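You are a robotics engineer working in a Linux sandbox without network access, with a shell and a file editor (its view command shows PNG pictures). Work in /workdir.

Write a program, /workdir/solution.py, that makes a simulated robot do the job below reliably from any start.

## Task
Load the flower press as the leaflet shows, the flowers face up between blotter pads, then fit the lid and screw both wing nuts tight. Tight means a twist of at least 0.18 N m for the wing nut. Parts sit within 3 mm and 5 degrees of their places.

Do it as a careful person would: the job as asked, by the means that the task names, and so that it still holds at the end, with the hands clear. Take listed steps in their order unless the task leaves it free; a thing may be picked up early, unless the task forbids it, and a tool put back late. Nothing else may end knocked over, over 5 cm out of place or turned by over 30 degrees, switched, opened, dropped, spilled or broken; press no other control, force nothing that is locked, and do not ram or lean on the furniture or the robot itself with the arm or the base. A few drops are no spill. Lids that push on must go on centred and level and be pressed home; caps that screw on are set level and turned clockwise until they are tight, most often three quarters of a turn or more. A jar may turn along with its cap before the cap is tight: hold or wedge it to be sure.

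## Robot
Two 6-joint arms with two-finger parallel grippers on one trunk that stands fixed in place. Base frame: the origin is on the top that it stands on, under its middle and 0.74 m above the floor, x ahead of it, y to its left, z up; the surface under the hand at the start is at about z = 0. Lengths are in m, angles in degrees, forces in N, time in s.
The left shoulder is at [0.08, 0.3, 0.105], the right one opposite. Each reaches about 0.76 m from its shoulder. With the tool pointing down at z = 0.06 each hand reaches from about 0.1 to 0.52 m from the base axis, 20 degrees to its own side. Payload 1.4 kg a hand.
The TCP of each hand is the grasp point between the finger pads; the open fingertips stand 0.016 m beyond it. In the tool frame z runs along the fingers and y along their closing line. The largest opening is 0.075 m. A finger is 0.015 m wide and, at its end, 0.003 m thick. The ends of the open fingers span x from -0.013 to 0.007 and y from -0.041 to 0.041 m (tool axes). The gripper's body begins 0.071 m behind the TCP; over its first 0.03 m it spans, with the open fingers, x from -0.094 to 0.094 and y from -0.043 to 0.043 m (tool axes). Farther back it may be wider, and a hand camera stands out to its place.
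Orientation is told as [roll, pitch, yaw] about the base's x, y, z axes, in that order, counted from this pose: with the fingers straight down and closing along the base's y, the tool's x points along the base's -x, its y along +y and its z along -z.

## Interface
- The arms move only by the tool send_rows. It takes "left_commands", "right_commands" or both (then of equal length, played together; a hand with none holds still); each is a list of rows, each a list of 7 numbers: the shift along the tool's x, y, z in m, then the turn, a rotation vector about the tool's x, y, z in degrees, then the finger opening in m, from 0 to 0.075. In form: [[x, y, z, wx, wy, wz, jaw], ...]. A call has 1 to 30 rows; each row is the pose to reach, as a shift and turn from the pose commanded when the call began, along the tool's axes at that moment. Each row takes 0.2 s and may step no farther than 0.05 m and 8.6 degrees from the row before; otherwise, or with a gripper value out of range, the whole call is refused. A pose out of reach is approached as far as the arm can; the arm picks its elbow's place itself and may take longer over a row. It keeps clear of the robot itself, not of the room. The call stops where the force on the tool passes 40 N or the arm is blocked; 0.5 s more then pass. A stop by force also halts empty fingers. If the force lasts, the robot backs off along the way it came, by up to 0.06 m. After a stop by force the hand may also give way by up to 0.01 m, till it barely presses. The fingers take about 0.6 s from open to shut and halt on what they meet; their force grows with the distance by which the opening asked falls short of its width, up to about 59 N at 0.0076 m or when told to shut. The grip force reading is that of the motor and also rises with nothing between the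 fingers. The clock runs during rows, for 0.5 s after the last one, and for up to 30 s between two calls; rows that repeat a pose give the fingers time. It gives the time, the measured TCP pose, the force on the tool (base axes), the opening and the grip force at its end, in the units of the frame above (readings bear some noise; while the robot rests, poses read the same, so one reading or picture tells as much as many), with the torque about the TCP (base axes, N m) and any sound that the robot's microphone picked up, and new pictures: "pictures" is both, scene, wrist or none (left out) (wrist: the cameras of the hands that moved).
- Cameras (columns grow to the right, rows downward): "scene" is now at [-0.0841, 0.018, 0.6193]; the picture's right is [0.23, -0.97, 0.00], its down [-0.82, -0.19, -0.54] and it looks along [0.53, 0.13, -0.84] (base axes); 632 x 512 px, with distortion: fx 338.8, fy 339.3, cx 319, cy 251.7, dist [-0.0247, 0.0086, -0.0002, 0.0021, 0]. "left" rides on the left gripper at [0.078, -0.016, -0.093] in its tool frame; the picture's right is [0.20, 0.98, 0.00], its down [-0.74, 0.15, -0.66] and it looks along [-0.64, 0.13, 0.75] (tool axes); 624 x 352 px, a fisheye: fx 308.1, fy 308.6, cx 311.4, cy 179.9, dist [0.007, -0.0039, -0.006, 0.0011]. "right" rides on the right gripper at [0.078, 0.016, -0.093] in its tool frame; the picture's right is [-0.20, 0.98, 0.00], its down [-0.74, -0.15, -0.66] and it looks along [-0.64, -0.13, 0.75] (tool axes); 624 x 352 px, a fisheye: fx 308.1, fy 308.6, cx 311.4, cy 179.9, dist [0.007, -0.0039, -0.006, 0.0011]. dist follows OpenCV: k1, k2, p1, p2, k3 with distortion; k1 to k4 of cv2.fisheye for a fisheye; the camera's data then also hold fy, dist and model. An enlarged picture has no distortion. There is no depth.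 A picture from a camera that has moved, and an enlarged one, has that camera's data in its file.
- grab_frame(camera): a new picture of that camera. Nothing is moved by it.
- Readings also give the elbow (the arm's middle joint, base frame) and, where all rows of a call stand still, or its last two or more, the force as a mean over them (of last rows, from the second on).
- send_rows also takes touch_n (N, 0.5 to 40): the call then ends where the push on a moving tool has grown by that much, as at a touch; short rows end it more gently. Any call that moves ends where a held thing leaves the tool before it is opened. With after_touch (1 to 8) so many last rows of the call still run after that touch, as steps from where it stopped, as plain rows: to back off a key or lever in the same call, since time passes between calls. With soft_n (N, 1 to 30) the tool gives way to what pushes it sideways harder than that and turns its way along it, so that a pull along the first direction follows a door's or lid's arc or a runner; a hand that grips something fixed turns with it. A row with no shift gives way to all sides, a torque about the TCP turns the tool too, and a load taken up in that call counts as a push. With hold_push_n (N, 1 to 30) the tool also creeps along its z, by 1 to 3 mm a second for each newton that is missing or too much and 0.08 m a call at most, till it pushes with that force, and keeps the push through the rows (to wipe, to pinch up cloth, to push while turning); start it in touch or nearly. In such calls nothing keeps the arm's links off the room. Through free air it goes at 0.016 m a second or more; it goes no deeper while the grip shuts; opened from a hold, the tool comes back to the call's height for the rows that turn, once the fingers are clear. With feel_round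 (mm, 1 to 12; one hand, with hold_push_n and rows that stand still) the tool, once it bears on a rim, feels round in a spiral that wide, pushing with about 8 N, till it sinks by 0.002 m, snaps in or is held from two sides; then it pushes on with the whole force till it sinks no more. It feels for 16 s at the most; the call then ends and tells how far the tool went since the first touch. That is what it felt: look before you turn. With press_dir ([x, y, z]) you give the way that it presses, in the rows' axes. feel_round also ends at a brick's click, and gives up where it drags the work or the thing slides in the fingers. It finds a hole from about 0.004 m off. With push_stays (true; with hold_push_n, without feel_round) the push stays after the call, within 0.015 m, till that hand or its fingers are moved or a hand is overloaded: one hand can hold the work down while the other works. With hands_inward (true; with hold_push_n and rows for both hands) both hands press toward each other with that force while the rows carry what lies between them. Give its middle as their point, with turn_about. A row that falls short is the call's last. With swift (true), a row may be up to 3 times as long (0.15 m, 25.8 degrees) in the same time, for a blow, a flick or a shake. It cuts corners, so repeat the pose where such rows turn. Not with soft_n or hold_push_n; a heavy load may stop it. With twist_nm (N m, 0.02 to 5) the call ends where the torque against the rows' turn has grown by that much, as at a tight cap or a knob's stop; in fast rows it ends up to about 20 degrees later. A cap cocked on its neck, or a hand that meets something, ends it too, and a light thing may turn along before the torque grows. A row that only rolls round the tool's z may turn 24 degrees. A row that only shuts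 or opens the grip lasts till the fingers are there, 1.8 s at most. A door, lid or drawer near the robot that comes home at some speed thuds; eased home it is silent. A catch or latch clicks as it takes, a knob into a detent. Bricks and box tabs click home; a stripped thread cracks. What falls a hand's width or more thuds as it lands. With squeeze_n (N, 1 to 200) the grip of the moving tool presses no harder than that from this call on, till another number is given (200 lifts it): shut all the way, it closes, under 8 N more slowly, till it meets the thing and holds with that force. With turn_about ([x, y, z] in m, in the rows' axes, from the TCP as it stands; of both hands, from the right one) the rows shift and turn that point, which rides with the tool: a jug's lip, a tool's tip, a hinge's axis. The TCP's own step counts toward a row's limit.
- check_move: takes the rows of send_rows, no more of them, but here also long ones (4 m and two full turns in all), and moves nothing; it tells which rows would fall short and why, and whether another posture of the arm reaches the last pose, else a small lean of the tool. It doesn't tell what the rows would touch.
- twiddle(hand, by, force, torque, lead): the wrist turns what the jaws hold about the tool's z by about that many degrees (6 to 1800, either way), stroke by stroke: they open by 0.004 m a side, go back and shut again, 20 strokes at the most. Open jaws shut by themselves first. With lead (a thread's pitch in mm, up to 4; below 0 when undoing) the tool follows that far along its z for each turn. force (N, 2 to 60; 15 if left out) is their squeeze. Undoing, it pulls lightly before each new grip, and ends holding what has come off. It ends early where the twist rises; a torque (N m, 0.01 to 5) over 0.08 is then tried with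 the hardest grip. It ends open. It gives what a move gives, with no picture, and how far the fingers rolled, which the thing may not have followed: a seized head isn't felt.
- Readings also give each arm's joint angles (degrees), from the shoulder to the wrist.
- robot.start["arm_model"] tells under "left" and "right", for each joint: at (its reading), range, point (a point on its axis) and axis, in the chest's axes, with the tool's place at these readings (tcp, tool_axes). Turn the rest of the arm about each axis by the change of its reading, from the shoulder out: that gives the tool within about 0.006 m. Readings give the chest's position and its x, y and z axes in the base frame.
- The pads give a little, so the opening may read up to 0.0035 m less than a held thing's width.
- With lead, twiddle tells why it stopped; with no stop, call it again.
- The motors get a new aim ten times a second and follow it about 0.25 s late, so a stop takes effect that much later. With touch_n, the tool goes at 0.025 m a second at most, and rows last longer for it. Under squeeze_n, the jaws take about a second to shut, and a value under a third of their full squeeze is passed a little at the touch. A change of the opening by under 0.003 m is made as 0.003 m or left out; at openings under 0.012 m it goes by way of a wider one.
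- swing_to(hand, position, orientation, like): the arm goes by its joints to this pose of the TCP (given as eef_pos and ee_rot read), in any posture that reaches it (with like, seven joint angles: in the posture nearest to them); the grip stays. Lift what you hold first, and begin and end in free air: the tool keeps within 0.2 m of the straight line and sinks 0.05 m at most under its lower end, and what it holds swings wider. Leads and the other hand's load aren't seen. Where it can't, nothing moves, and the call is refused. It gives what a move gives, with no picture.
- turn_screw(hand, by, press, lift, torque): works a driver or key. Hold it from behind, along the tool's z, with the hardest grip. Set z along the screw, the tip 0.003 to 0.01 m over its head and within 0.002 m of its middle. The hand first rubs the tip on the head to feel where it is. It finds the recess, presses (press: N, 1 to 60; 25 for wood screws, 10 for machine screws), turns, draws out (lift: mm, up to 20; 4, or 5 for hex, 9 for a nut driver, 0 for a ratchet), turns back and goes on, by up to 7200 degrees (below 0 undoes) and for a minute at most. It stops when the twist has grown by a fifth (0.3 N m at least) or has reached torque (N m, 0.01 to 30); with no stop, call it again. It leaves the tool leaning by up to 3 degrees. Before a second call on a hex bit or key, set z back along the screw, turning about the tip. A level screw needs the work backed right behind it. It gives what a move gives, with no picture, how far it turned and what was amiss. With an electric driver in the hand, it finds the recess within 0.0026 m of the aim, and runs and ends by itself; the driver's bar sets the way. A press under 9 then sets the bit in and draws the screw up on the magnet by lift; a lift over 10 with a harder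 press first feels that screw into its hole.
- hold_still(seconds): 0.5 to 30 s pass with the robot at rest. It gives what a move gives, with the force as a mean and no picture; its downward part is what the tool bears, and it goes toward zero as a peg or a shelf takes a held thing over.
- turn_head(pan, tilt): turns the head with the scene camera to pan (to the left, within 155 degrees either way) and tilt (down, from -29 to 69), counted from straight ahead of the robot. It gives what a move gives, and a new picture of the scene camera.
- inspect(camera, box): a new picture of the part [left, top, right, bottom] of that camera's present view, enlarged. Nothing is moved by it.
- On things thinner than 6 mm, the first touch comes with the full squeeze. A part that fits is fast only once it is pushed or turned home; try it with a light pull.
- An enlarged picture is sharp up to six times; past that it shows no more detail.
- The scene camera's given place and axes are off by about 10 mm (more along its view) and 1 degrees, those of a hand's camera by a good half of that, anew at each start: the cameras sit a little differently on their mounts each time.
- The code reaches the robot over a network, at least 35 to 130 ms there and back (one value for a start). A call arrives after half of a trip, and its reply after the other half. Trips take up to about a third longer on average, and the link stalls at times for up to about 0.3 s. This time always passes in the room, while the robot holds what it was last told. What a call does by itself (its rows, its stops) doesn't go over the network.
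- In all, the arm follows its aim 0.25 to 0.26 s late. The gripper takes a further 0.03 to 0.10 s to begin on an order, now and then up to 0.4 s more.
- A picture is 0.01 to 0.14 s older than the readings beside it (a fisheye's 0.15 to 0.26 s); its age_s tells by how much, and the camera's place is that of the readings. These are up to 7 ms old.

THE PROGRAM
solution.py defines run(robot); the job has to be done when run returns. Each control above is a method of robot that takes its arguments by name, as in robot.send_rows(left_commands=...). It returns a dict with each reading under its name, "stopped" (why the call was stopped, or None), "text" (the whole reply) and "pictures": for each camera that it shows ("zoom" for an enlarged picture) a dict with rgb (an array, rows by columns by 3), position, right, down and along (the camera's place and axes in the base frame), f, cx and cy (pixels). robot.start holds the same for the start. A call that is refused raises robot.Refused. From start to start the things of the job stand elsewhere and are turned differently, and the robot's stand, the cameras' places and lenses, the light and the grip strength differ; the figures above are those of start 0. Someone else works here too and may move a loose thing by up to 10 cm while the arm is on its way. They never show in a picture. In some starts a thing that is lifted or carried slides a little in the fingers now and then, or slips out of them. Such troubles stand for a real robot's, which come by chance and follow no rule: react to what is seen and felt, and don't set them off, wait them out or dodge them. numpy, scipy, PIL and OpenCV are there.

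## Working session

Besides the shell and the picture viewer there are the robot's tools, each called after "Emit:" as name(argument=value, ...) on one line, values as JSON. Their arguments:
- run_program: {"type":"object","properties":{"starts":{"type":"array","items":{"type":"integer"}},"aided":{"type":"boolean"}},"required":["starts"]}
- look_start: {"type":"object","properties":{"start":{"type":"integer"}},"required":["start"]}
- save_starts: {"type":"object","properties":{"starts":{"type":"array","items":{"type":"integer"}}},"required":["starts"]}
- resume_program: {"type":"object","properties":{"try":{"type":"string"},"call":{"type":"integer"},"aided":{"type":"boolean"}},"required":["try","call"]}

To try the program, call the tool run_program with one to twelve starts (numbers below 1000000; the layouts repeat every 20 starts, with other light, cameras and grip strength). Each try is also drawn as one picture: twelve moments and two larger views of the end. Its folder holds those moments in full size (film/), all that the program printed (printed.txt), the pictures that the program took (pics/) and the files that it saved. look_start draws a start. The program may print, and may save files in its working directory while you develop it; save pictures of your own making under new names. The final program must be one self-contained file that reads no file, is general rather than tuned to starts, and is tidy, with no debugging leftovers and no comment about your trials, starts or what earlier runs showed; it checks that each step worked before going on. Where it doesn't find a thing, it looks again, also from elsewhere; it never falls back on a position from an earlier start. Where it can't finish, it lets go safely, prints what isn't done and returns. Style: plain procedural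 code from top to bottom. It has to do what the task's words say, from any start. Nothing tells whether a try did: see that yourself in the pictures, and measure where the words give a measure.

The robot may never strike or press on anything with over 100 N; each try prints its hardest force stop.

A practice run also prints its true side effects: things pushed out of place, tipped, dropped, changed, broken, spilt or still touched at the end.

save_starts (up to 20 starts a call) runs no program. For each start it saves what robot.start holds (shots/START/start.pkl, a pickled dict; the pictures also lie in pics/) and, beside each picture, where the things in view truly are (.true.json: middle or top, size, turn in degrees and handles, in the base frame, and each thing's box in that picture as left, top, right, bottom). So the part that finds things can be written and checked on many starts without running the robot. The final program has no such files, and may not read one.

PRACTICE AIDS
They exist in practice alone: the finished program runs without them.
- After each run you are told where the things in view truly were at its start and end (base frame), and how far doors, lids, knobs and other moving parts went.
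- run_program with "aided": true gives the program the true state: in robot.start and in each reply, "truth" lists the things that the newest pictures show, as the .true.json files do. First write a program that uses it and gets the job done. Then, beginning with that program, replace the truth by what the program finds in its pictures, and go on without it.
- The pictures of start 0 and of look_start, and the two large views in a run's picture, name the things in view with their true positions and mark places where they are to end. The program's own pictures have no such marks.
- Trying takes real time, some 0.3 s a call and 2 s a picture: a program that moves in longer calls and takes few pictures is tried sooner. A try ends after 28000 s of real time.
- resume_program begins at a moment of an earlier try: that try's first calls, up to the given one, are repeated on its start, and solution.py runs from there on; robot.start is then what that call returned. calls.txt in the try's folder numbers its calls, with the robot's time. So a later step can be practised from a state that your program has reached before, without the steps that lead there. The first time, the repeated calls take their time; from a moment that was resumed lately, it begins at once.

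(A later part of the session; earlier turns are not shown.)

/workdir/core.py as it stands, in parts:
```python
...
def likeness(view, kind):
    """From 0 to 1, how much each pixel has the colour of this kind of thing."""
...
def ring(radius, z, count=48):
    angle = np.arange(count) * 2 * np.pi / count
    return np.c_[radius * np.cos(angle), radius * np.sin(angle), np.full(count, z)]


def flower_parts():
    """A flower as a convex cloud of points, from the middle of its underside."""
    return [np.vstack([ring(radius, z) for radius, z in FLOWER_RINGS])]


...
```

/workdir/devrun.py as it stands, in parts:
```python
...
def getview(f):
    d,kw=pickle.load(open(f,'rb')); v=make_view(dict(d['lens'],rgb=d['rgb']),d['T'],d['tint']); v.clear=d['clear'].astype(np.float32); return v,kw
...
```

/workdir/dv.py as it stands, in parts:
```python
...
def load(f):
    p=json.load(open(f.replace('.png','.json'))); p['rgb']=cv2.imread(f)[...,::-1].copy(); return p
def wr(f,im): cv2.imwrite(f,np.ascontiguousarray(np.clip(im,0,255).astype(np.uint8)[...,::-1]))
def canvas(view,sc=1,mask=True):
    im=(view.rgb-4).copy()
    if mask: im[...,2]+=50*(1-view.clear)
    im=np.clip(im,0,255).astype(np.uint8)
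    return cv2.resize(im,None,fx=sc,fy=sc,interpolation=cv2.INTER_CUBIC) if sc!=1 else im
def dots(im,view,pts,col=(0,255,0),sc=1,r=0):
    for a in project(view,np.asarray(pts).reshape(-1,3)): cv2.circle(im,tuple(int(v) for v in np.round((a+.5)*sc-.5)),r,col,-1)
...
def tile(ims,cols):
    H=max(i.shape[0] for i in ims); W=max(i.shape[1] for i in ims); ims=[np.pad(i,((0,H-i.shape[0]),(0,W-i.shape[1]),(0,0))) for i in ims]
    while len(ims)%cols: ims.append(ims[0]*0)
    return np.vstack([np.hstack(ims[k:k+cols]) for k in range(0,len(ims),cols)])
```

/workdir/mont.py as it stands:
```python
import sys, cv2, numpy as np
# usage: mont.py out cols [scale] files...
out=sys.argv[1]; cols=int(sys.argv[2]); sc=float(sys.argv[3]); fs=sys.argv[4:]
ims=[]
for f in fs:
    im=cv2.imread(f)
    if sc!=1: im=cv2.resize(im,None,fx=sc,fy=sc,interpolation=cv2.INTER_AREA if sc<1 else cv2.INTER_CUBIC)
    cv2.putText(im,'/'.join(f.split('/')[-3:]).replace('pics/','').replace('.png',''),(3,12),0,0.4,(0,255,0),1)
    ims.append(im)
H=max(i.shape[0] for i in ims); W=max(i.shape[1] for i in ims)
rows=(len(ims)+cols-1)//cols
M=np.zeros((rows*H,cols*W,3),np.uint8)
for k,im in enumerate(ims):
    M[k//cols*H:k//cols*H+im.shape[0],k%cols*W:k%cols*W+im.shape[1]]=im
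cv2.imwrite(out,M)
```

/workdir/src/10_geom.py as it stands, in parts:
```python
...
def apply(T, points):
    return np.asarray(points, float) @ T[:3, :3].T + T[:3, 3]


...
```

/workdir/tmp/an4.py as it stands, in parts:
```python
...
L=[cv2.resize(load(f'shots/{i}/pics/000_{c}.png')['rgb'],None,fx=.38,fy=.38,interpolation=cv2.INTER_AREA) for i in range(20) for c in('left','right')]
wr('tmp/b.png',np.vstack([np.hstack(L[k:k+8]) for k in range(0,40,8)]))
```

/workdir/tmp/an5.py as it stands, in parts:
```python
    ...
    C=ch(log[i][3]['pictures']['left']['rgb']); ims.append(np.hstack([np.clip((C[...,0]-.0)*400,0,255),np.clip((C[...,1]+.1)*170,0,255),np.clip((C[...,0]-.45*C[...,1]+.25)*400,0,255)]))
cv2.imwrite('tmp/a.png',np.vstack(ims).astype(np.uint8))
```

```bash
cd /workdir && cat src/50_calib.py src/60_slabs.py
```

```text
# ---------------------------------------------------------------- first survey and calibration

LOOSE = (0.012, 0.012, 0.012, 5 * DEG, 5 * DEG, 5 * DEG)
FLAT = (0.012, 0.012, 0.001, 0.3 * DEG, 0.3 * DEG, 5 * DEG)
BENCH, BENCH_HALF = np.array([0.35, 0.15, 0.0]), (0.27, 0.50)


def board_tint(view, points):
    """The commonest hue among the brighter of these points, which is the board's."""
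    pixels = project(view, points.reshape(-1, 1, 3))
    smooth = [cv2.GaussianBlur(channel, (0, 0), 1.5) for channel in (view.red, view.yellow, view.light)]
    red, yellow, light, clear = (sample(channel, pixels)[:, 0] for channel in smooth + [view.clear])
    keep = (clear > 0.99) & (light >= np.median(light[clear > 0.99]))
    hues = np.c_[red, yellow][keep][::max(1, keep.sum() // 1500)]
    near = np.abs(hues[:, None] - hues[None]).max(-1) < 0.04
    return np.median(hues[near[near.sum(1).argmax()]], 0)


def close_view(T, half=0.125):
    """An enlarged scene picture of the slab at this pose."""
    return scene_view(apply(T, box_corners(half, 0.06, -0.02, 0.08)))


def find_slabs(kind, count, centre=BENCH, half=BENCH_HALF, spread=LOOSE, avoid=()):
    """Looks for resting slabs of a kind with the scene camera."""
    wide = scene_view(box_corners(half[0] + 0.05, half[1] + 0.05, 0, 0.02) + centre * [1, 1, 0])
    found = []
    for guess in slab_candidates(wide, kind, centre, *half, RESTING_TOP[kind], count + 3):
        if len(found) < count and all(apart(guess[:3, 3], T[:3, 3]) > 0.04 for T in [*avoid, *(f.T for f in found)]):
            fit = fit_slab(close_view(guess), kind, guess, spread, (24, 16, 10, 6, 4, 2.5, 2))
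            if fit.share > 0.6 and fit.count > 60:
                found.append(fit)
    return found


def first_survey():
    """Finds base, lid and pads; what the scene camera saw of them goes into the calibration."""
    job.scene_tint = None
    middle = ground_grid((0.33, 0.03), 0.15, 0.2, BOARD_TOP, 0.006)
    job.scene_tint = board_tint(scene_view(middle.reshape(-1, 3)), middle)
    job.marks, job.sightings = [], []
    for kind, count in (("lid", 1), ("base", 1), ("pad", 4)):
        fits = find_slabs(kind, count, avoid=[mark.T for mark in job.marks])
        if not fits:
            raise Trouble("the %s was not found" % kind)
        for fit in fits:
            job.marks.append(Bag(kind=kind, T=level(*fit.T[:2, 3], RESTING_TOP[kind], heading(fit.T))))
            add_sighting(None, job.scene_given, len(job.marks) - 1, fit)
    adjust()


def add_sighting(arm, camera, index, fit):
    noise = np.diag(np.array([3e-4] * 3 + [0.08 * DEG] * 3) ** 2)
    covariance = np.linalg.inv(fit.information + np.eye(6)) + noise
    job.sightings.append(Bag(arm=arm, index=index, seen=inverse(camera) @ fit.T,
                             joints=arm and (arm.motor.copy(), arm.slack.copy()),
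                             whiten=np.linalg.cholesky(np.linalg.inv(covariance)).T))


def eye(arm, motor, slack, errors):
    """Where a hand's camera would be with these errors."""
    T = chain(arm.model, links(arm, motor, slack, errors))[0]
    return stand(arm, errors) @ T @ nudged(arm.mount, errors[10:16])


def sight_fingertips(arm, views):
    """Finds the ends of the open fingers, which stay dark in all of the hand's pictures."""
    view = Bag(lens=arm.lens, T=arm.eye)
    light = np.max([v.light for v in views], 0)
    arm.tips = []
    for side in (-1, 1):
        end = np.array([FINGER_END[0], side * (OPEN / 2 + FINGER_END[1]), TIP])
        expected, ahead = project(view, [end, end + (0.001, 0, 0.001)])
        grid = expected + np.stack(np.meshgrid(np.arange(-35, 35, 0.25), np.arange(-35, 50, 0.25)), -1)
        patch = sample(light, grid)
        dark = patch < 0.65 * np.percentile(patch[-80:], 10) + 0.35 * np.percentile(patch[:140], 50)
        labels = cv2.connectedComponents(dark.astype(np.uint8))[1]
        if dark[-1].any():
            finger = grid[labels == np.bincount(labels[-1][dark[-1]]).argmax()]
            outward = unit(ahead - expected)
            far = finger @ outward
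            middle = finger[far > far.max() - 1.0].mean(0)
            arm.tips.append((end, middle + outward * (far.max() - middle @ outward)))


def adjust():
    """Finds the errors of arms and cameras, and the slabs' places, that best explain all sightings."""
    size, scene_spread = len(ERROR_MEAN), np.array([0.01] * 3 + [1 * DEG] * 3)

    def unpack(x):
        marks = [level(px, py, mark.T[2, 3], yaw) for mark, (px, py, yaw) in zip(job.marks, x[2 * size + 6:].reshape(-1, 3))]
        return {"left": x[:size], "right": x[size:2 * size]}, x[2 * size:2 * size + 6], marks

    def misses(x):
        errors, scene, marks = unpack(x)
        terms = [(e - ERROR_MEAN) / ERROR_SPREAD for e in errors.values()] + [scene / scene_spread]
        for arm in job.arms:
            camera = nudged(arm.mount, errors[arm.name][10:16])
            terms += [(project(Bag(lens=arm.lens, T=camera), end) - pixel) / 0.5 for end, pixel in arm.tips]
        cameras = {}
        for s in job.sightings:
            key = s.arm and s.joints[0].tobytes()
            if key not in cameras:
                cameras[key] = eye(s.arm, *s.joints, errors[s.arm.name]) if s.arm else nudged(job.scene_given, scene)
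            miss = s.whiten @ gap(cameras[key] @ s.seen, marks[s.index])
            terms.append(miss / (1 + miss @ miss / 16) ** 0.25)
        return np.concatenate(terms)

    start = np.r_[job.left.errors, job.right.errors, job.scene_errors,
                  np.ravel([(*mark.T[:2, 3], heading(mark.T)) for mark in job.marks])]
    result = least_squares(misses, start, method="lm", x_scale=0.01, ftol=1e-4)
    errors, job.scene_errors, marks = unpack(result.x)
    for arm in job.arms:
        set_errors(arm, errors[arm.name])
    for mark, T in zip(job.marks, marks):
        mark.T = T
    job.misfit = np.linalg.norm(result.fun[-6 * len(job.sightings):].reshape(-1, 6), axis=1)


def swing_view(view):
    """Turns a hand camera's assumed pose till the slabs' colours lie where the slabs are."""
    maps = {kind: cv2.GaussianBlur((2 * likeness(view, kind) - 1) * view.clear, (0, 0), 3) for kind in ("pad", "lid")}
    groups = []
    for mark in job.marks:
        length, width, _ = SLAB[mark.kind]
        for grow, sign in ((-0.007, 1), (0.009, -1)):
            rim = ([(x * length, y * (width + grow), 0) for x in np.linspace(-0.9, 0.9, 7) for y in (-1, 1)]
                   + [(x * (length + grow), y * width, 0) for x in (-1, 1) for y in (-0.6, 0, 0.6)])
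            groups.append((maps["pad" if mark.kind == "pad" else "lid"], apply(mark.T, rim) - view.T[:3, 3], sign))
    best = np.zeros(3)
    for step, count in ((1.5 * DEG, 6), (0.5 * DEG, 2)):
        ticks = np.arange(-count, count + 1) * step
        turns = best + np.stack(np.meshgrid(ticks, ticks, ticks), -1).reshape(-1, 3)
        spins = np.array([spin(turn) for turn in turns])
        score = sum(sign * sample(image, project(view, rays @ spins + view.T[:3, 3])).sum(1)
                    for image, rays, sign in groups)
        best = turns[(score - 100 * (turns ** 2).sum(1)).argmax()]
    view.T = nudged(view.T, np.r_[0, 0, 0, best])


def sight_marks(arm, views):
    """Adds what a hand's camera sees of the slabs to the sightings."""
    view = hand_view(arm)
    if arm.tint is None:
        base = next(mark.T for mark in job.marks if mark.kind == "base")
        arm.tint = board_tint(view, ground_grid(base[:2, 3] - (0.03, 0.12), 0.12, 0.16, BOARD_TOP, 0.005))
        view = hand_view(arm)
    views.append(view)
    swing_view(view)
    count = 0
    for index, mark in enumerate(job.marks):
        if np.linalg.norm(mark.T[:3, 3] - view.T[:3, 3]) < 0.45:
            fit = fit_slab(view, mark.kind, mark.T, LOOSE, (14, 10, 6, 4, 2.5, 2))
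            if fit.share > 0.75 and fit.count > 55:
                add_sighting(arm, view.T, index, fit)
                count += 1
    return count


def view_pose(arm, target, yaw, lean=0.0, roll=0.0, height=TRAVEL_Z, ahead=24 * DEG):
    """A pose at this height from which the hand's camera sees the target above the fingertips."""
    R = hand_axes(yaw, lean, roll)
    ray, offset = R @ (-np.sin(ahead), 0.1 * -np.sign(arm.mount[1, 3]), np.cos(ahead)), R @ arm.mount[:3, 3]
    return pose(R, target - ray * (target[2] - height - offset[2]) / ray[2] - offset)


def calibrate():
    """Shows each hand's camera the slabs from several postures."""
    base, lid = (next(mark.T[:3, 3] for mark in job.marks if mark.kind == kind) for kind in ("base", "lid"))
    pads = sorted((mark.T[:3, 3] for mark in job.marks if mark.kind == "pad"), key=lambda p: p[0])
    rack, kit = np.mean(pads, 0), (2 * base + lid) / 3
    plans = {"left": [(kit + (0, 0.05, 0), -60, 22, 0, 0.16), (rack, -85, 0, 0, 0.12), (rack, 0, 0, 0, 0.12),
                      (rack, 80, 0, 0, 0.10), (pads[0], -60, 0, 0, 0.07), (pads[-1], -90, 0, 0, 0.07),
                      (rack, -90, 15, 0, 0.08), (rack, 70, 15, 10, 0.12), (pads[-1], -10, 20, 0, 0.10),
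                      (base + (0, 0.05, 0), -90, 0, 0, 0.13), (base - (0, 0.04, 0), -90, 0, 0, 0.13),
                      (kit, -10, 0, 0, 0.13), (kit, 45, 0, 0, 0.13)],
             "right": [(kit, 55, 32, 0, 0.16), (kit, 90, 25, 0, 0.14), (kit, 30, 25, 0, 0.14),
                       (base, 70, 42, 0, 0.17), (base - (0, 0.05, 0), 100, 10, 0, 0.13),
                       (base - (0, 0.05, 0), 60, 12, -15, 0.13), (kit, 75, 38, 15, 0.13),
                       (base - (0, 0.03, 0), 120, 25, 0, 0.14), (base - (0, 0.03, 0), 0, 15, 25, 0.14)]}
    for arm in job.arms:
        good, views = 0, []
        for target, yaw, lean, roll, height in plans[arm.name]:
            goal = leaned(arm, view_pose(arm, target, yaw * DEG, lean * DEG, roll * DEG, height), 25 * DEG,
                          margin=5 * DEG)
            if goal is None:
                continue
            travel(arm, goal, 0.135 if good < 2 or arm is job.right else height, exact=True, pictures="wrist")
            if sight_marks(arm, views):
                good += 1
                if good in (1, 2, 4, 7):
                    adjust()
        if good < 4:
            raise Trouble("the %s arm could not be calibrated" % arm.name)
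        sight_fingertips(arm, views)
        adjust()
        park(arm)


def set_up(robot):
    job.robot = robot
    job.arms = job.left, job.right = [make_arm(name, robot.start) for name in ("left", "right")]
    job.scene_given = camera_pose(robot.start["pictures"]["scene"])
    job.scene_lens = lens_of(robot.start["pictures"]["scene"])
    job.scene_errors = np.zeros(6)


# ---------------------------------------------------------------- the press, its pads and its lid

NEAR = (0.004, 0.004, 0.001, 0.3 * DEG, 0.3 * DEG, 2 * DEG)
HELD = (0.006, 0.006, 0.004, 6 * DEG, 6 * DEG, 4 * DEG)


def hand_over(place, tip_z, yaw, lean=0.0):
    """The tool's pose with the lowest corners of its fingertips at a height, round a place."""
    R = hand_axes(yaw, lean)
    grip = np.r_[place[:2], tip_z + 0.003 + 0.005 * np.sin(abs(lean))]
    return pose(R, grip - R @ (0, 0, TIP - 0.003))


def set_press(T):
    """Notes the base's pose, with its x the way the left hand faces when it works there."""
    way = azimuth(job.left, T[:2, 3]) - 20 * DEG
    job.press = level(*T[:2, 3], RESTING_TOP["base"], way + wrap(heading(T) - way, np.pi))


def stack_top():
    return RESTING_TOP["base"] + job.stack


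def look_at_press():
    """Finds the base anew with the left hand's camera."""
    arm = job.left
    goal = hand_over(apply(job.press, (-0.04, 0, 0)), TRAVEL_Z - TIP, heading(job.press))
    travel(arm, goal, exact=True, jaw=OPEN)
    view = hand_view(arm, apply(job.press, box_corners(0.11, 0.045, 0, 0.075)))
    keep("press", view, T=job.press, stack=job.stack)
    if job.stack:
        hide(view, apply(job.press, box_corners(0.1, 0.028, 0, job.stack)), 4)
    fit = fit_slab(view, "base", job.press, NEAR, (14, 10, 6, 4, 2.5, 2), bolts_from=job.stack)
    dbg("press", fit.share, fit.count, mm(gap(fit.T, job.press)))
    if fit.share > 0.6:
        set_press(fit.T)


def slab_grip(arm, kind, T):
    """The pose in which a hand takes a resting slab across its middle."""
    tip_z = T[2, 3] - (0.0075 if kind == "pad" else 0.0095)
    yaw = heading(job.press) + wrap(heading(T) - heading(job.press), np.pi)
    for turn in (0, np.pi):
        grip = hand_over(T[:2, 3], tip_z, yaw + turn)
        if all(reach(arm, raised(grip, dz), 4 * DEG) is not None for dz in (0, 0.04)):
            return grip
    raise Trouble("the %s lies out of reach" % kind)


def lower(arm, goal, **options):
    """Goes straight and slowly to a pose; gives how far above it the tool has stopped."""
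    if not move(arm, [goal], step=0.004, **options):
        raise Mishap("the hand was stopped")
    return tool(arm)[2, 3] - goal[2, 3]


def take_slab(kind, T):
    """Picks up a pad or the lid, and gives its pose in the hand."""
    arm = job.left
    travel(arm, raised(slab_grip(arm, kind, T), 0.035), exact=True, jaw=OPEN)
    view = hand_view(arm, apply(T, box_corners(0.11, 0.04, -0.005, 0.005)))
    fit = fit_slab(view, kind, T, FLAT, (24, 16, 10, 6, 4, 2.5, 2))
    keep("take_" + kind, view, T0=T, T=fit.T)
    dbg("take", kind, fit.share, fit.count, mm(gap(fit.T, T)))
    if fit.share < 0.7:
        raise Mishap("the %s is no longer where it was" % kind)
    grip = slab_grip(arm, kind, level(*fit.T[:3, 3], heading(fit.T)))
    settle(arm, raised(grip, 0.016), 0.0008, span=0.04)
    if lower(arm, grip) > 0.003:
        raise Mishap("a finger landed on something")
    dbg("at grip", mm(gap(grip, tool(arm))))
    width = set_jaw(arm, 0.0, squeeze_n=20)
    dbg("width", width, arm.reply["left_grasp_force"])
    if abs(width - 2 * SLAB[kind][1] + 0.001) > 0.004:
        raise Mishap("the %s was not gripped" % kind)
    return inverse(tool(arm)) @ fit.T


def slab_in_hand(kind, hold):
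    """Looks how the held slab sits in the hand now."""
    arm = job.left
    T = tool(arm) @ hold
    view = hand_view(arm, apply(T, box_corners(0.105, 0.032, -0.005, 0.005)))
    fit = fit_slab(view, kind, T, HELD, (24, 16, 10, 6, 4, 2.5, 2))
    keep("held_" + kind, view, T0=T, T=fit.T)
    dbg("held", kind, fit.share, fit.count, mm(gap(fit.T, T)))
    if fit.share < 0.6:
        raise Mishap("the %s has slid in the hand" % kind)
    return inverse(tool(arm)) @ fit.T


def over_press(kind, hold, underside):
    """The tool's pose that holds the slab level and true to the bolts, with its underside at a height."""
    T = level(*job.press[:2, 3], underside + SLAB[kind][2], heading(job.press))
    return T @ level(0, 0, 0, 0 if hold[0, 0] < 0 else np.pi) @ inverse(hold)


def fit_over_bolts(kind, hold):
    """Carries the held slab to the press, threads it on both bolts and sets it down."""
    arm = job.left
    via = arm.points[0][:2] + (0.25, 0.02)
    here = tool(arm)
    way = [raised(here, 0.02), highest(arm, here, TRAVEL_Z + 0.004)]
    hover = over_press(kind, hold, BOLT_TOP + 0.014)
    if abs(wrap(facing(here) - facing(hover))) > 45 * DEG:
        way += [pose(T[:3, :3], np.r_[via, TRAVEL_Z + 0.004]) for T in (here, hover)]
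    if not move(arm, way + [hover], step=0.025, exact=True):
        raise Mishap("the %s slipped out" % kind)
    hold = slab_in_hand(kind, hold)
    ok = settle(arm, over_press(kind, hold, BOLT_TOP + 0.003), 0.0005, hold[:3, 3], BOLT_X)
    dbg("settled", ok, mm(gap(over_press(kind, hold, BOLT_TOP + 0.003) @ hold, tool(arm) @ hold)))
    keep("scene_hover", close_view(job.press), T=tool(arm) @ hold, press=job.press)
    short = lower(arm, over_press(kind, hold, BOLT_TOP - 0.009))
    dbg("first", mm(gap(over_press(kind, hold, BOLT_TOP - 0.009) @ hold, tool(arm) @ hold)))
    now = slab_in_hand(kind, hold)
    keep("scene_on", close_view(job.press), T=tool(arm) @ now, press=job.press)
    if (tool(arm) @ now)[2, 3] - SLAB[kind][2] + BOLT_X * np.sin(tilt(tool(arm) @ now)) > BOLT_TOP - 0.003:
        raise Trouble("missed")
    goal = over_press(kind, hold, stack_top() + (0.002 if job.stack == 0 else 0.0005))
    lower(arm, goal)
    dbg("down", mm(gap(goal @ hold, tool(arm) @ hold)))
    set_jaw(arm, 0.068)
    job.stack += SLAB[kind][2]
    lower(arm, pose(goal[:3, :3], np.r_[goal[:2, 3], TRAVEL_Z]))
```

```bash
cd /workdir && cat src/70_flowers.py && cat devrun.py dv.py && cat solution.py && cat show.py
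```

```text
# ---------------------------------------------------------------- flowers

LYING = (0.006, 0.006, 0.001, 20 * DEG, 20 * DEG, 1e-3)
LEVEL = (0.004, 0.004, 0.0002, 0.5 * DEG, 0.5 * DEG, 1e-3)
FLOWER_JAW = 0.052
FLOWER_SQUEEZE = 3


def from_slab(T, kind, place):
    """How far a place lies outside a slab's outline."""
    local = np.abs(apply(inverse(T), np.r_[place[:2], 0]))[:2] - SLAB[kind][:2]
    return float(np.linalg.norm(np.maximum(local, 0)) + min(0, local.max()))


def survey_flowers():
    """Brings the list of loose flowers up to date wherever the scene camera sees the bench."""
    centre, half = np.array([0.35, -0.02, 0.0]), (0.27, 0.36)
    view = scene_view(box_corners(*half, 0, 0.02) + centre)
    hide(view, apply(job.press, box_corners(0.1, 0.028, 0, job.stack + FLOWER_H)))
    seen = [Bag(colour=colour, p=spot.p) for colour in LAYERS
            for spot in spots(view, colour, centre, half, 0.013, 0.017, 0.6)]
    hidden = [f for f in job.flowers if sample(view.clear, project(view, ring(0.025, 0, 8) + f.p)[:, None]).min() < 0.5
              and all(apart(f.p, other.p) > 0.03 for other in seen)]
    job.flowers = seen + hidden
    keep("survey", view, flowers=job.flowers)
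    return view


def room_round(place, ignore=None):
    """How far a place lies from the nearest thing on the bench."""
    gaps = [apart(place, f.p) - FLOWER_R for f in job.flowers if f is not ignore]
    gaps += [from_slab(job.press, "base", place), from_slab(job.lid, "lid", place)]
    return min(gaps + [apart(place, nut[:2, 3]) - 0.017 for nut in job.nuts])


def flower_grip(arm, flower, T=None, most_lean=30 * DEG):
    """The easiest pose in which a hand takes a flower, or None. T is its pose if it has been seen closely."""
    middle = flower.p if T is None else apply(T, (0, 0, FLOWER_H / 2))
    tilted = T is not None and tilt(T) > 8 * DEG
    way, options = azimuth(arm, middle), []
    for turn in np.arange(-105, 106, 7.5) * DEG:
        yaw = way + turn
        across = np.array([-np.sin(yaw), np.cos(yaw), 0])
        room = min(room_round(middle + side * 0.03 * across, flower) for side in (-1, 1))
        cost = 0.1 * abs(turn) + 200 * max(0, 0.012 - room) + (12 * abs(across @ T[:3, 2]) if tilted else 0)
        options.append((cost + (0.6 * abs(wrap(yaw - facing(tool(arm)))) if T is not None else 0), yaw))
    best = None
    for cost, yaw in sorted(options):
        for lean in np.arange(0, most_lean + 1e-6, 5 * DEG):
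            if best and cost + 3 * lean >= best[0]:
                break
            grip = hand_over(middle, BOARD_TOP + (0.0005 if tilted else 0.0015), yaw, lean)
            if all(reach(arm, raised(grip, dz), 6 * DEG) is not None for dz in (0.04, 0)):
                best = (cost + 3 * lean, grip)
                break


def see_flower(arm, colour, T, spread):
    view = hand_view(arm, box_corners(0.035, 0.035, -0.008, 0.015) + T[:3, 3])
    near = spots(view, colour, T[:3, 3], (0.015, 0.015), T[2, 3] + 0.005, 0.017, 0.35)
    if not near:
        keep("noflower", view, T=T, colour=colour)
        return None
    fit = fit_flower(view, colour, pose(T[:3, :3], np.r_[near[0].p[:2], T[2, 3]]), spread)
    keep("flower", view, T0=T, T=fit.T, colour=colour)
    dbg("see", colour, "%.2f %.2f %.3f" % (fit.overlap, fit.seen, fit.heart), mm(gap(fit.T, T)), fit.T[:3, 3])
    fit.view = view
    return fit if fit.overlap > 0.8 else None


def pinch_flower(arm, grip, T):
    """Lowers the open fingers round a flower and grips it lightly; gives its pose in the hand."""
    settle(arm, raised(grip, 0.013), 0.001)
    if lower(arm, grip) > 0.004:
        raise Mishap("a finger landed on something")
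    dbg("at grip", mm(gap(grip, tool(arm))))
    width = set_jaw(arm, 0.0, squeeze_n=FLOWER_SQUEEZE)
    dbg("width", width, arm.reply[arm.name + "_grasp_force"])
    if not 0.03 < width < 0.042:
        raise Mishap("the flower was not gripped")
    hold = inverse(tool(arm)) @ T
    hold[1, 3] -= apply(hold, (0, 0, FLOWER_H / 2))[1]
    return hold


def take_flower(arm, flower):
    """Picks a loose flower up; gives its pose in the hand."""
    grip, T = flower_grip(arm, flower), pose(p=np.r_[flower.p[:2], BOARD_TOP - 0.0005])
    for _ in range(3):
        if grip is None:
            raise Mishap("the flower lies out of reach")
        travel(arm, raised(grip, 0.035), exact=True, jaw=FLOWER_JAW)
        fit = see_flower(arm, flower.colour, pose(p=np.r_[T[:2, 3], BOARD_TOP - 0.0005]), LYING)
        if fit is None:
            job.flowers.remove(flower)
            raise Mishap("the flower is no longer where it was")
        T = fit.T
        if tilt(T) < 8 * DEG:
            T = fit_flower(fit.view, flower.colour, pose(p=np.r_[T[:2, 3], BOARD_TOP]), LEVEL).T
        flower.p, grip = apply(T, (0, 0, FLOWER_H / 2)), flower_grip(arm, flower, T)
        if grip is not None and np.linalg.norm(gap(grip, tool(arm))[3:]) < 12 * DEG:
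            break
    hold = pinch_flower(arm, grip, T)
    job.flowers.remove(flower)
    return hold


def flower_in_hand(arm, colour, hold):
    """Looks how the held flower sits in the hand now."""
    fit = see_flower(arm, colour, tool(arm) @ hold, (0.004, 0.004, 0.0008, 5 * DEG, 5 * DEG, 1e-3))
    if fit is None or arm.width < 0.025:
        raise Mishap("the flower slipped out")
    return inverse(tool(arm)) @ fit.T


def set_flower_down(arm, colour, hold, place, R, opening):
    """Carries the held flower to a place, with the hand's axes R, and lets it go there."""
    def goal():
        lowest = min((apply(hold, np.vstack([ring(FLOWER_R, 0), ring(FLOWER_R, FLOWER_H)])) @ R.T)[:, 2].min(),
                     (box_corners(0.005, 0.025, 0, TIP) @ R.T)[:, 2].min() - 0.0005)
        return pose(R, np.r_[place[:2] - (R @ apply(hold, (0, 0, FLOWER_H / 2)))[:2], place[2] + 0.0005 - lowest])

    if not travel(arm, raised(goal(), 0.016), exact=True, step=0.025):
        raise Mishap("the flower slipped out")
    hold = flower_in_hand(arm, colour, hold)
    ok = settle(arm, raised(goal(), 0.004), 0.0006)
    lower(arm, goal())
    dbg("set down", ok, mm(gap(goal(), tool(arm))))
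    set_jaw(arm, opening)
    lower(arm, raised(goal(), 0.032))


def free_place(view):
    """A clear place on the board that both hands reach well."""
    grid = ground_grid((0.3, 0.0), 0.2, 0.25, BOARD_TOP, 0.005)
    pixels = project(view, grid)
    board = cv2.blur(sample(likeness(view, "board") * view.clear, pixels), (3, 3)) > 0.5
    room = cv2.distanceTransform(np.pad(board, 1).astype(np.uint8), cv2.DIST_L2, 5)[1:-1, 1:-1] * 0.005
    far = np.max([np.linalg.norm(grid[..., :2] - arm.points[0][:2], axis=-1) for arm in job.arms], 0)
    cost = np.maximum(0, far - 0.4) + 0.1 * far + 4 * np.maximum(0, 0.045 - room)
    for at in np.argsort(cost, None)[:400]:
        place = grid.reshape(-1, 3)[at]
        if room_round(place) > 0.036 and from_slab(job.press, "base", place) > 0.05:
            return place
    raise Trouble("there is no room to put a flower down")


def pass_flower(arm, colour, hold, place):
    """Lays the held flower flat on the board where the left hand can take it."""
    R = tool(arm)[:3, :3]
    R = spin(wrap(azimuth(arm, place) - facing(R)) * UP) @ R
    set_flower_down(arm, colour, hold, place, R, FLOWER_JAW)
    job.flowers.append(Bag(colour=colour, p=place + 0.005 * UP))


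def look_at_pad(places):
    """Finds the top pad with the left hand's camera; flowers lie at these of its places."""
    arm = job.left
    view = hand_view(arm, apply(job.pad, box_corners(0.105, 0.032, -0.005, 0.005)))
    for k in places:
        hide(view, apply(job.pad, flower_parts()[0] * 1.1 + (k * SPOT_PITCH, 0, 0)))
    fit = fit_slab(view, "pad", job.pad, NEAR, (14, 10, 6, 4, 2.5, 2), holes=False)
    keep("toppad", view, T0=job.pad, T=fit.T)
    dbg("pad", "%.2f" % fit.share, fit.count, mm(gap(fit.T, job.pad)))
    if fit.share < 0.6:
        raise Mishap("the pad is not where it should be")
    job.pad = level(*fit.T[:3, 3], heading(fit.T))


def lay_flower(colour, k, done):
    """Fetches a flower of this colour and lays it on the top pad's circle k."""
    left, right = job.arms
    view = survey_flowers()
    flower = min((f for f in job.flowers if f.colour == colour), key=lambda f: apart(f.p, left.points[0]))
    dbg("flower", colour, flower.p, len(job.flowers))
    if flower_grip(left, flower, most_lean=0) is None:
        arm = min(job.arms, key=lambda a: apart(flower.p, a.points[0]))
        place = free_place(view)
        if arm is right:
            park(left)
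        pass_flower(arm, colour, take_flower(arm, flower), place)
        park(right)
        return False
    place = free_place(view)
    hold = take_flower(left, flower)
    if tilt(hold) > 6 * DEG or tilt(tool(left)) > 3 * DEG:
        pass_flower(left, colour, hold, place)
        return False
    place = apply(job.pad, (k * SPOT_PITCH, 0, 0))
    set_flower_down(left, colour, hold, place, hand_axes(heading(job.pad)), 0.048)
    look_at_pad(done + [k])
    place = apply(job.pad, (k * SPOT_PITCH, 0, 0))
    fit = see_flower(left, colour, pose(p=place), LEVEL)
    return True


"""dev wrapper: records calls, allows checkpoints."""
import sys; sys.path.insert(0,'/workdir')
from dv import *
import os, traceback
class Rec:
    def __init__(s,robot):
        s.r=robot; s.start=robot.start; s.Refused=robot.Refused; s.n=0; s.log=[]; s.last=robot.start; s.truth=robot.start.get('truth')
    def __getattr__(s,name):
        f=getattr(s.r,name)
        def g(**kw):
            r=f(**kw); s.n+=1; s.last=r
            if r.get('truth'): s.truth=r['truth']
            s.log.append((s.n,name,kw,{k:v for k,v in r.items() if k not in('pictures','text')}))
            odd=[k for k in r if not any(k.startswith(p) for p in('left_','right_','chest','head','time','text','stopped','pictures','truth')) and 'joints allow' not in k]
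            if r.get('stopped') or (odd and name!='inspect' and name!='grab_frame'): dbg('!! call',s.n,name,r.get('stopped'),[(k,r[k]) for k in odd])
            return r
        return g
F=[None]; T0=time.time()
def dbg(*a):
    if F[0] is None: F[0]=open('dbg.txt','a')
    print('[%d %ds]'%(getattr(getattr(job,'robot',None),'n',0),time.time()-T0),*a,file=F[0],flush=True)
core.dbg=dbg
def state(): return {k:v for k,v in vars(job).items() if k!='robot'}
def checkpoint(name):
    pickle.dump((job.robot.n,state()),open('ck_%s.pkl'%name,'wb')); dbg('CHECKPOINT',name)
def restore(robot,path):
    n,st=pickle.load(open(path,'rb')); vars(job).update(st); job.robot=robot; robot.n=n
    for a in job.arms: a.in_step=getattr(a,'in_step',True)
NV=[0]
def keep(tag,view,**kw):
    os.makedirs('views',exist_ok=True); NV[0]+=1
    d={k:v for k,v in vars(view).items() if k in('lens','T')}; d['rgb']=(view.rgb-4).astype(np.uint8); d['clear']=view.clear>0.5
    d['tint']=(float(np.log(view.rgb[0,0,0]/view.rgb[0,0,1])-view.red[0,0]),float(np.log(view.rgb[0,0,1]/view.rgb[0,0,2])-view.yellow[0,0]))
    pickle.dump((d,kw),open('views/%04d_%03d_%s.pkl'%(job.robot.n,NV[0],tag),'wb'))
def getview(f):
    d,kw=pickle.load(open(f,'rb')); v=make_view(dict(d['lens'],rgb=d['rgb']),d['T'],d['tint']); v.clear=d['clear'].astype(np.float32); return v,kw
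def guarded(robot,fn):
    R=Rec(robot)
    try: fn(R)
    except Exception: dbg(traceback.format_exc()); print(traceback.format_exc()[-300:])
    pickle.dump(R.log,open('log.pkl','wb')); dbg('end cpu',time.process_time())
def spy(name,fn):
    f=getattr(core,name)
    def g(*a,**k):
        r=f(*a,**k); fn(r,*a,**k); return r
    setattr(core,name,g)
core.keep=keep
def mm(g): return (np.asarray(g)*np.r_[[1000]*3,[1/DEG]*3][:len(g)]).round(2)
core.mm=mm
import sys; sys.path.insert(0,'/workdir')
import core
from core import *
import json, pickle, glob, time, copy
np.set_printoptions(suppress=True,linewidth=170,precision=4)
def load(f):
    p=json.load(open(f.replace('.png','.json'))); p['rgb']=cv2.imread(f)[...,::-1].copy(); return p
def wr(f,im): cv2.imwrite(f,np.ascontiguousarray(np.clip(im,0,255).astype(np.uint8)[...,::-1]))
def canvas(view,sc=1,mask=True):
    im=(view.rgb-4).copy()
    if mask: im[...,2]+=50*(1-view.clear)
    im=np.clip(im,0,255).astype(np.uint8)
    return cv2.resize(im,None,fx=sc,fy=sc,interpolation=cv2.INTER_CUBIC) if sc!=1 else im
def dots(im,view,pts,col=(0,255,0),sc=1,r=0):
    for a in project(view,np.asarray(pts).reshape(-1,3)): cv2.circle(im,tuple(int(v) for v in np.round((a+.5)*sc-.5)),r,col,-1)
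def drawslab(im,view,kind,T,col=(0,255,0),sc=1,**o):
    dots(im,view,outline_points(view,placed(T,slab_edges(kind,apply(inverse(T),view.T[:3,3]),**o)))[0],col,sc,1 if sc>1 else 0)
def tile(ims,cols):
    H=max(i.shape[0] for i in ims); W=max(i.shape[1] for i in ims); ims=[np.pad(i,((0,H-i.shape[0]),(0,W-i.shape[1]),(0,0))) for i in ims]
    while len(ims)%cols: ims.append(ims[0]*0)
    return np.vstack([np.hstack(ims[k:k+cols]) for k in range(0,len(ims),cols)])
import sys; sys.path.insert(0,'/workdir')
from devrun import *
def main(R):
    restore(R,'/workdir/tmp/ck_cal2.pkl')
    job.stack=0; job.flowers=[]; job.nuts=[level(.222,.153,.008,0),level(.218,.07,.008,0)]
    set_press(job.marks[1].T); job.lid=job.marks[0].T
    pads=sorted((m.T for m in job.marks[2:]),key=lambda T:T[0,3])
    for n,T in enumerate(pads):
        look_at_press()
        fit_over_bolts('pad',take_slab('pad',T)); checkpoint('pad%d'%n)
        look_at_press()
        job.pad=raised(job.press,job.stack); look_at_pad([])
        if n<3:
            done=[]
            for k in (-1,0,1):
                for a in range(5):
                    try:
                        if lay_flower(LAYERS[n],k,done): break
                    except Mishap as e:
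                        dbg('MISHAP',e); set_jaw(job.left,.052)
                        move(job.left,[raised(tool(job.left),.04)])
                done.append(k)
            job.stack+=FLOWER_H; checkpoint('layer%d'%n)
        break
def run(robot): guarded(robot,main)
import sys; from devrun import *
log=pickle.load(open(sys.argv[1]+'/log.pkl','rb')); a,b=int(sys.argv[2]),int(sys.argv[3]); arm=sys.argv[4] if len(sys.argv)>4 else 'left'
for n,name,kw,r in log:
    if a<=n<=b and arm+'_eef_pos' in r and name not in('inspect','grab_frame'):
        rows=kw.get(arm+'_commands')
        print(n,name[:5],len(rows) if rows else '','t%.1f'%r['time'],(np.array(r[arm+'_eef_pos'])*1000).round(1),r[arm+'_ee_rot'],'F',r[arm+'_contact_force'],'M',r[arm+'_wrist_torque'],'w',r[arm+'_width'],'q',np.array(r[arm+'_joint angles'])[JOINTS],r['stopped'] or '')
```

```bash
cd /workdir && ls runs/012_start0/views && cut -c1-200 runs/012_start0/dbg.txt | head -70
```

```text
0040_001_press.pkl
0043_002_take_pad.pkl
0050_003_held_pad.pkl
0058_004_scene_hover.pkl
0060_005_held_pad.pkl
0061_006_scene_on.pkl
0066_007_press.pkl
0067_008_toppad.pkl
0068_009_survey.pkl
0070_010_flower.pkl
0073_011_survey.pkl
0075_012_flower.pkl
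0078_013_survey.pkl
0080_014_flower.pkl
0082_015_flower.pkl
0087_016_flower.pkl
[40 16s] press 0.8783783783783784 130 [-0.1  -0.45  0.7   0.18 -0.02 -0.01]
[43 23s] take pad 0.9875 158 [-0.44  0.71 -0.04  0.19 -0.09  0.03]
[46 28s] at grip [-0.5  -0.25  0.42  0.15 -0.05 -0.16]
[47 30s] width 0.0555 17.2
[50 44s] held pad 0.9013157894736842 137 [-0.23 -0.08  0.13  0.02  0.09 -0.01]
[57 57s] settled True [-0.3  -0.05 -0.38  0.19  0.27 -0.06]
[59 60s] first [-0.81  0.41 -0.83 -0.01  0.07 -0.07]
[60 61s] held pad 0.875 133 [-0.03  0.01  0.01  0.    0.01 -0.  ]
[62 66s] down [-0.1   0.87 -1.24 -0.01  0.06  0.13]
[64 69s] CHECKPOINT pad0
[66 72s] press 0.9882352941176471 84 [0.03 0.6  0.92 0.04 0.13 0.1 ]
[67 73s] pad 0.98 159 [-0.03 -0.97  0.7  -0.25  0.1  -0.12]
[68 73s] flower yellow [0.15  0.008 0.013] 7
[70 77s] see yellow 0.47 1.00 0.058 [ 6.79 -7.15 -0.46 11.73 33.36 -0.  ] [0.1568 0.0008 0.007 ]
[70 77s] MISHAP the flower is no longer where it was
[73 80s] flower yellow [0.146 0.008 0.013] 6
[75 83s] see yellow 0.49 1.00 0.048 [ 9.83 -7.08  0.66 18.16 23.56 -0.  ] [0.1558 0.0009 0.0082]
[75 83s] MISHAP the flower is no longer where it was
[78 86s] flower yellow [0.144 0.008 0.013] 6
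[80 89s] see yellow 0.94 1.00 0.040 [  8.08  -2.15  -0.35   0.78 -14.78   0.  ] [0.1521 0.0059 0.0072]
[82 94s] see yellow 0.97 1.00 0.034 [  0.05   1.37  -0.25  -2.72 -29.83  -0.  ] [0.1521 0.0072 0.0072]
[84 97s] at grip [ 0.27 -0.11 -1.78 -0.05  0.11  0.08]
[85 99s] width 0.0315 2.5
[87 105s] see yellow 0.55 0.82 0.033 [ 7.06 -5.61  1.23 20.53 -2.78  0.  ] [ 0.1732 -0.103   0.0377]
[87 105s] MISHAP the flower slipped out
[88 107s] Traceback (most recent call last):
  File "solution.py", line 18, in main
    if lay_flower(LAYERS[n],k,done): break
       ~~~~~~~~~~^^^^^^^^^^^^^^^^^^
  File "/workdir/core.py", line 1386, in lay_flower
    pass_flower(left, colour, hold, place)
    ~~~~~~~~~~~^^^^^^^^^^^^^^^^^^^^^^^^^^^
  File "/workdir/core.py", line 1351, in pass_flower
    set_flower_down(arm, colour, hold, place, R, FLOWER_JAW)
    ~~~~~~~~~~~~~~~^^^^^^^^^^^^^^^^^^^^^^^^^^^^^^^^^^^^^^^^^
  File "/workdir/core.py", line 1324, in set_flower_down
    hold = flower_in_hand(arm, colour, hold)
  File "/workdir/core.py", line 1311, in flower_in_hand
    raise Mishap("the flower slipped out")
core.Mishap: the flower slipped out

During handling of the above exception, another exception occurred:

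Traceback (most recent call last):
  File "/workdir/devrun.py", line 39, in guarded
    try: fn(R)
         ~~^^^
  File "solution.py", line 21, in main
    move(job.left,[raised(tool(job.left),.04)])
    ~~~~^^^^^^^^^^^^^^^^^^^^^^^^^^^^^^^^^^^^^^^
  File "/workdir/core.py", line 365, in move
    raise Trouble("the %s hand cannot reach %s" % (arm.name, T[:3, 3].round(3)))
core.Trouble: the left hand cannot reach [ 0.165 -0.095  0.096]

[88 107s] end cpu 2.767604246
```

```bash
cd /workdir && cat > tmp/vf.py <<'E'
from devrun import *
ims=[]
for f in sorted(glob.glob('runs/012_start0/views/*_flower.pkl')):
    v,kw=getview(f); im=canvas(v)
    dots(im,v,apply(kw['T'],flower_parts()[0]),(255,0,0),1,1); dots(im,v,apply(kw['T0'],flower_parts()[0]),(0,0,255),1,1)
    L=(likeness(v,kw['colour'])*255)[...,None].repeat(3,2)
    ims+= [cv2.resize(im,None,fx=.55,fy=.55), cv2.resize(L.astype(np.uint8),None,fx=.55,fy=.55)]
wr('tmp/a.png',tile(ims,4))
ims=[]
for f in sorted(glob.glob('runs/012_start0/views/*_survey.pkl'))[:2]:
    v,kw=getview(f); im=canvas(v)
    for fl in kw['flowers']: dots(im,v,ring(.02,0)+fl.p,(255,0,0),1,0)
    ims.append(im); print(im.shape)
wr('tmp/b.png',tile(ims,2))
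E
python tmp/vf.py
```

```text
(511, 632, 3)
(511, 632, 3)
```

View /workdir/tmp/a.png

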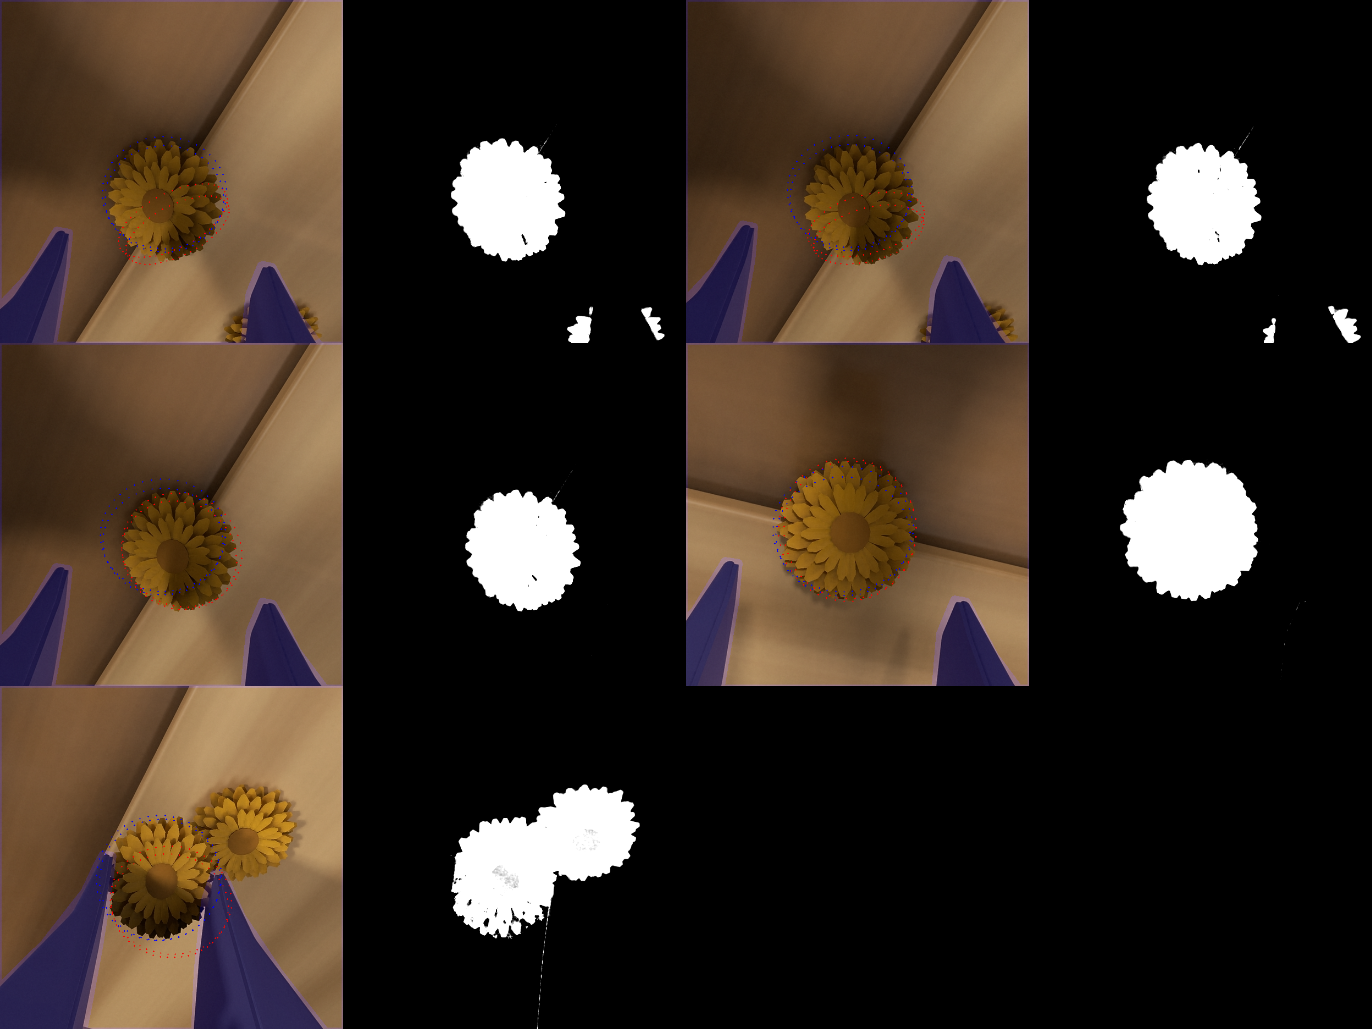

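View /workdir/tmp/b.png

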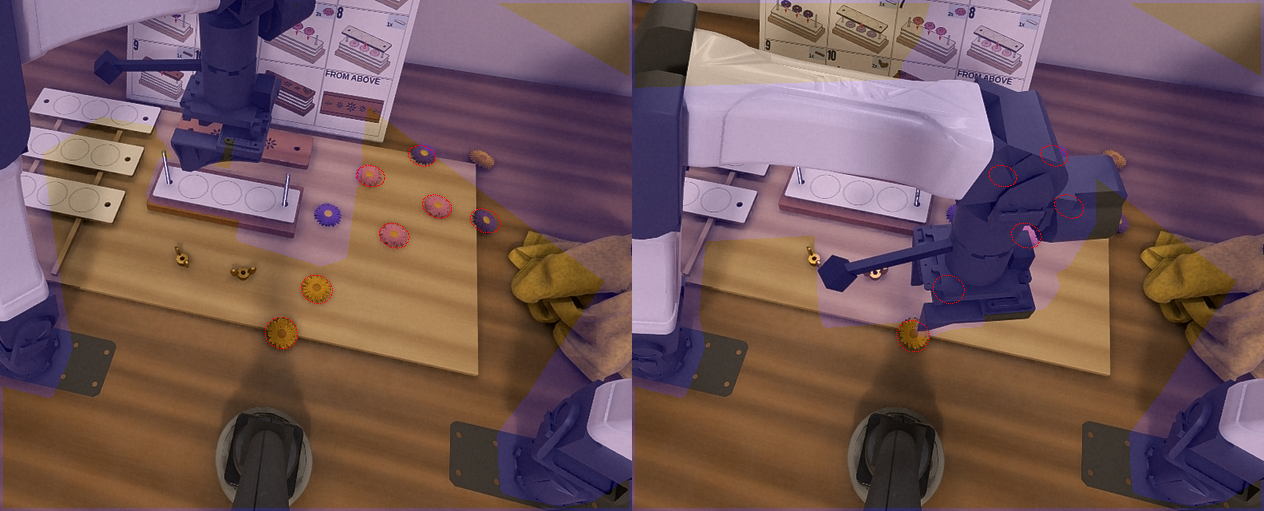

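```bash
cd /workdir && python - <<'E'
import json,glob,numpy as np
t=json.load(open(glob.glob('shots/0/pics/*scene.true.json')[0])); 
print(type(t), (t if isinstance(t,list) else t.get('things'))[:1] if True else '')
for s in range(20):
    t=json.load(open(glob.glob('shots/%d/pics/*scene.true.json'%s)[0])); th=t if isinstance(t,list) else t['things']
    out=[]
    for o in th:
        if 'flower' in o['name'] and 'press' not in o['name']:
            p=o.get('middle') or o.get('top'); 
            if abs(p[2]-0.0125)>0.0008: out.append('(%.3f,%.3f,%.4f)'%tuple(p))
    print(s,sum('flower' in o['name'] and 'press' not in o['name'] for o in th),' '.join(out))
E
```

```text
<class 'dict'> [{'name': 'press base', 'centre': [0.327, 0.12, 0.052], 'size': [0.21, 0.08, 0.088], 'yaw': -90.0, 'tilt': 0, 'foot_top_z': [0.008, 0.096], 'box': [263, 198, 364, 255]}]
0 0 
1 0 
2 0 
3 0 
4 0 
5 0 
6 0 
7 0 
8 0 
9 0 
10 0 
11 0 
12 0 
13 0 
14 0 
15 0 
16 0 
17 0 
18 0 
19 0 
```

```bash
cd /workdir && python - <<'E'
import json,glob,numpy as np
t=json.load(open(glob.glob('shots/0/pics/*scene.true.json')[0])); 
print([ (o['name']) for o in t['things']], [k for k in t])
for s in range(20):
    th=json.load(open(glob.glob('shots/%d/pics/*scene.true.json'%s)[0]))['things']
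    out=[];n=0
    for o in th:
        if any(c in o['name'] for c in('yellow','purple','pink')) and 'cloth' not in o['name']:
            p=o['centre']; n+=1
            if abs(p[2]-0.0125)>0.0011 or o['tilt']>2: out.append('(%.3f,%.3f,%.3f t%d)'%(*p,o['tilt']))
    b=[o for o in th if 'board' in o['name'] or 'mat' in o['name']]
    print(s,n,' '.join(out),[(o['centre'],o['size'],o['yaw']) for o in b])
E
```

```text
['press base', 'blotter pad', 'yellow chrysanthemum head', 'yellow chrysanthemum head', 'yellow chrysanthemum head', 'blotter pad', 'purple aster head', 'purple aster head', 'purple aster head', 'blotter pad', 'pink daisy head', 'pink daisy head', 'pink daisy head', 'blotter pad', 'press lid', 'wing nut'] ['time_s', 'things']
0 9 (0.493,-0.238,0.008 t17) (0.149,0.006,0.011 t28) (0.377,-0.240,0.009 t20) []
1 9 (0.489,-0.131,0.010 t23) (0.245,-0.239,0.009 t21) []
2 9 (0.480,-0.184,0.011 t26) []
3 9 (0.319,-0.234,0.011 t27) []
4 9 (0.483,-0.236,0.010 t25) (0.222,-0.244,0.008 t17) []
5 9  []
6 9 (0.492,-0.186,0.010 t23) (0.270,-0.187,0.010 t22) []
7 9 (0.293,-0.242,0.009 t18) (0.358,-0.241,0.009 t19) []
8 9 (0.491,-0.204,0.009 t21) (0.403,-0.241,0.009 t19) []
9 9 (0.322,-0.236,0.010 t23) (0.490,-0.181,0.010 t22) (0.392,-0.239,0.009 t21) []
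10 9 (0.487,-0.215,0.011 t26) []
11 9 (0.275,-0.232,0.012 t30) (0.141,0.011,0.009 t19) []
12 9 (0.136,-0.001,0.008 t15) (0.227,-0.237,0.010 t23) []
13 9 (0.489,-0.123,0.010 t22) (0.210,-0.234,0.011 t26) []
14 9  []
15 9 (0.464,-0.235,0.011 t24) (0.492,-0.157,0.009 t20) []
16 9 (0.262,-0.140,0.009 t20) []
17 9  []
18 9 (0.383,-0.234,0.011 t27) []
19 9 (0.227,-0.244,0.008 t16) (0.486,-0.166,0.011 t27) []
```

```bash
cd /workdir && python mont.py tmp/a.png 3 0.8 shots/{2,4,6,7,17,18}/pics/*scene.png
```

```text
(no output)
```

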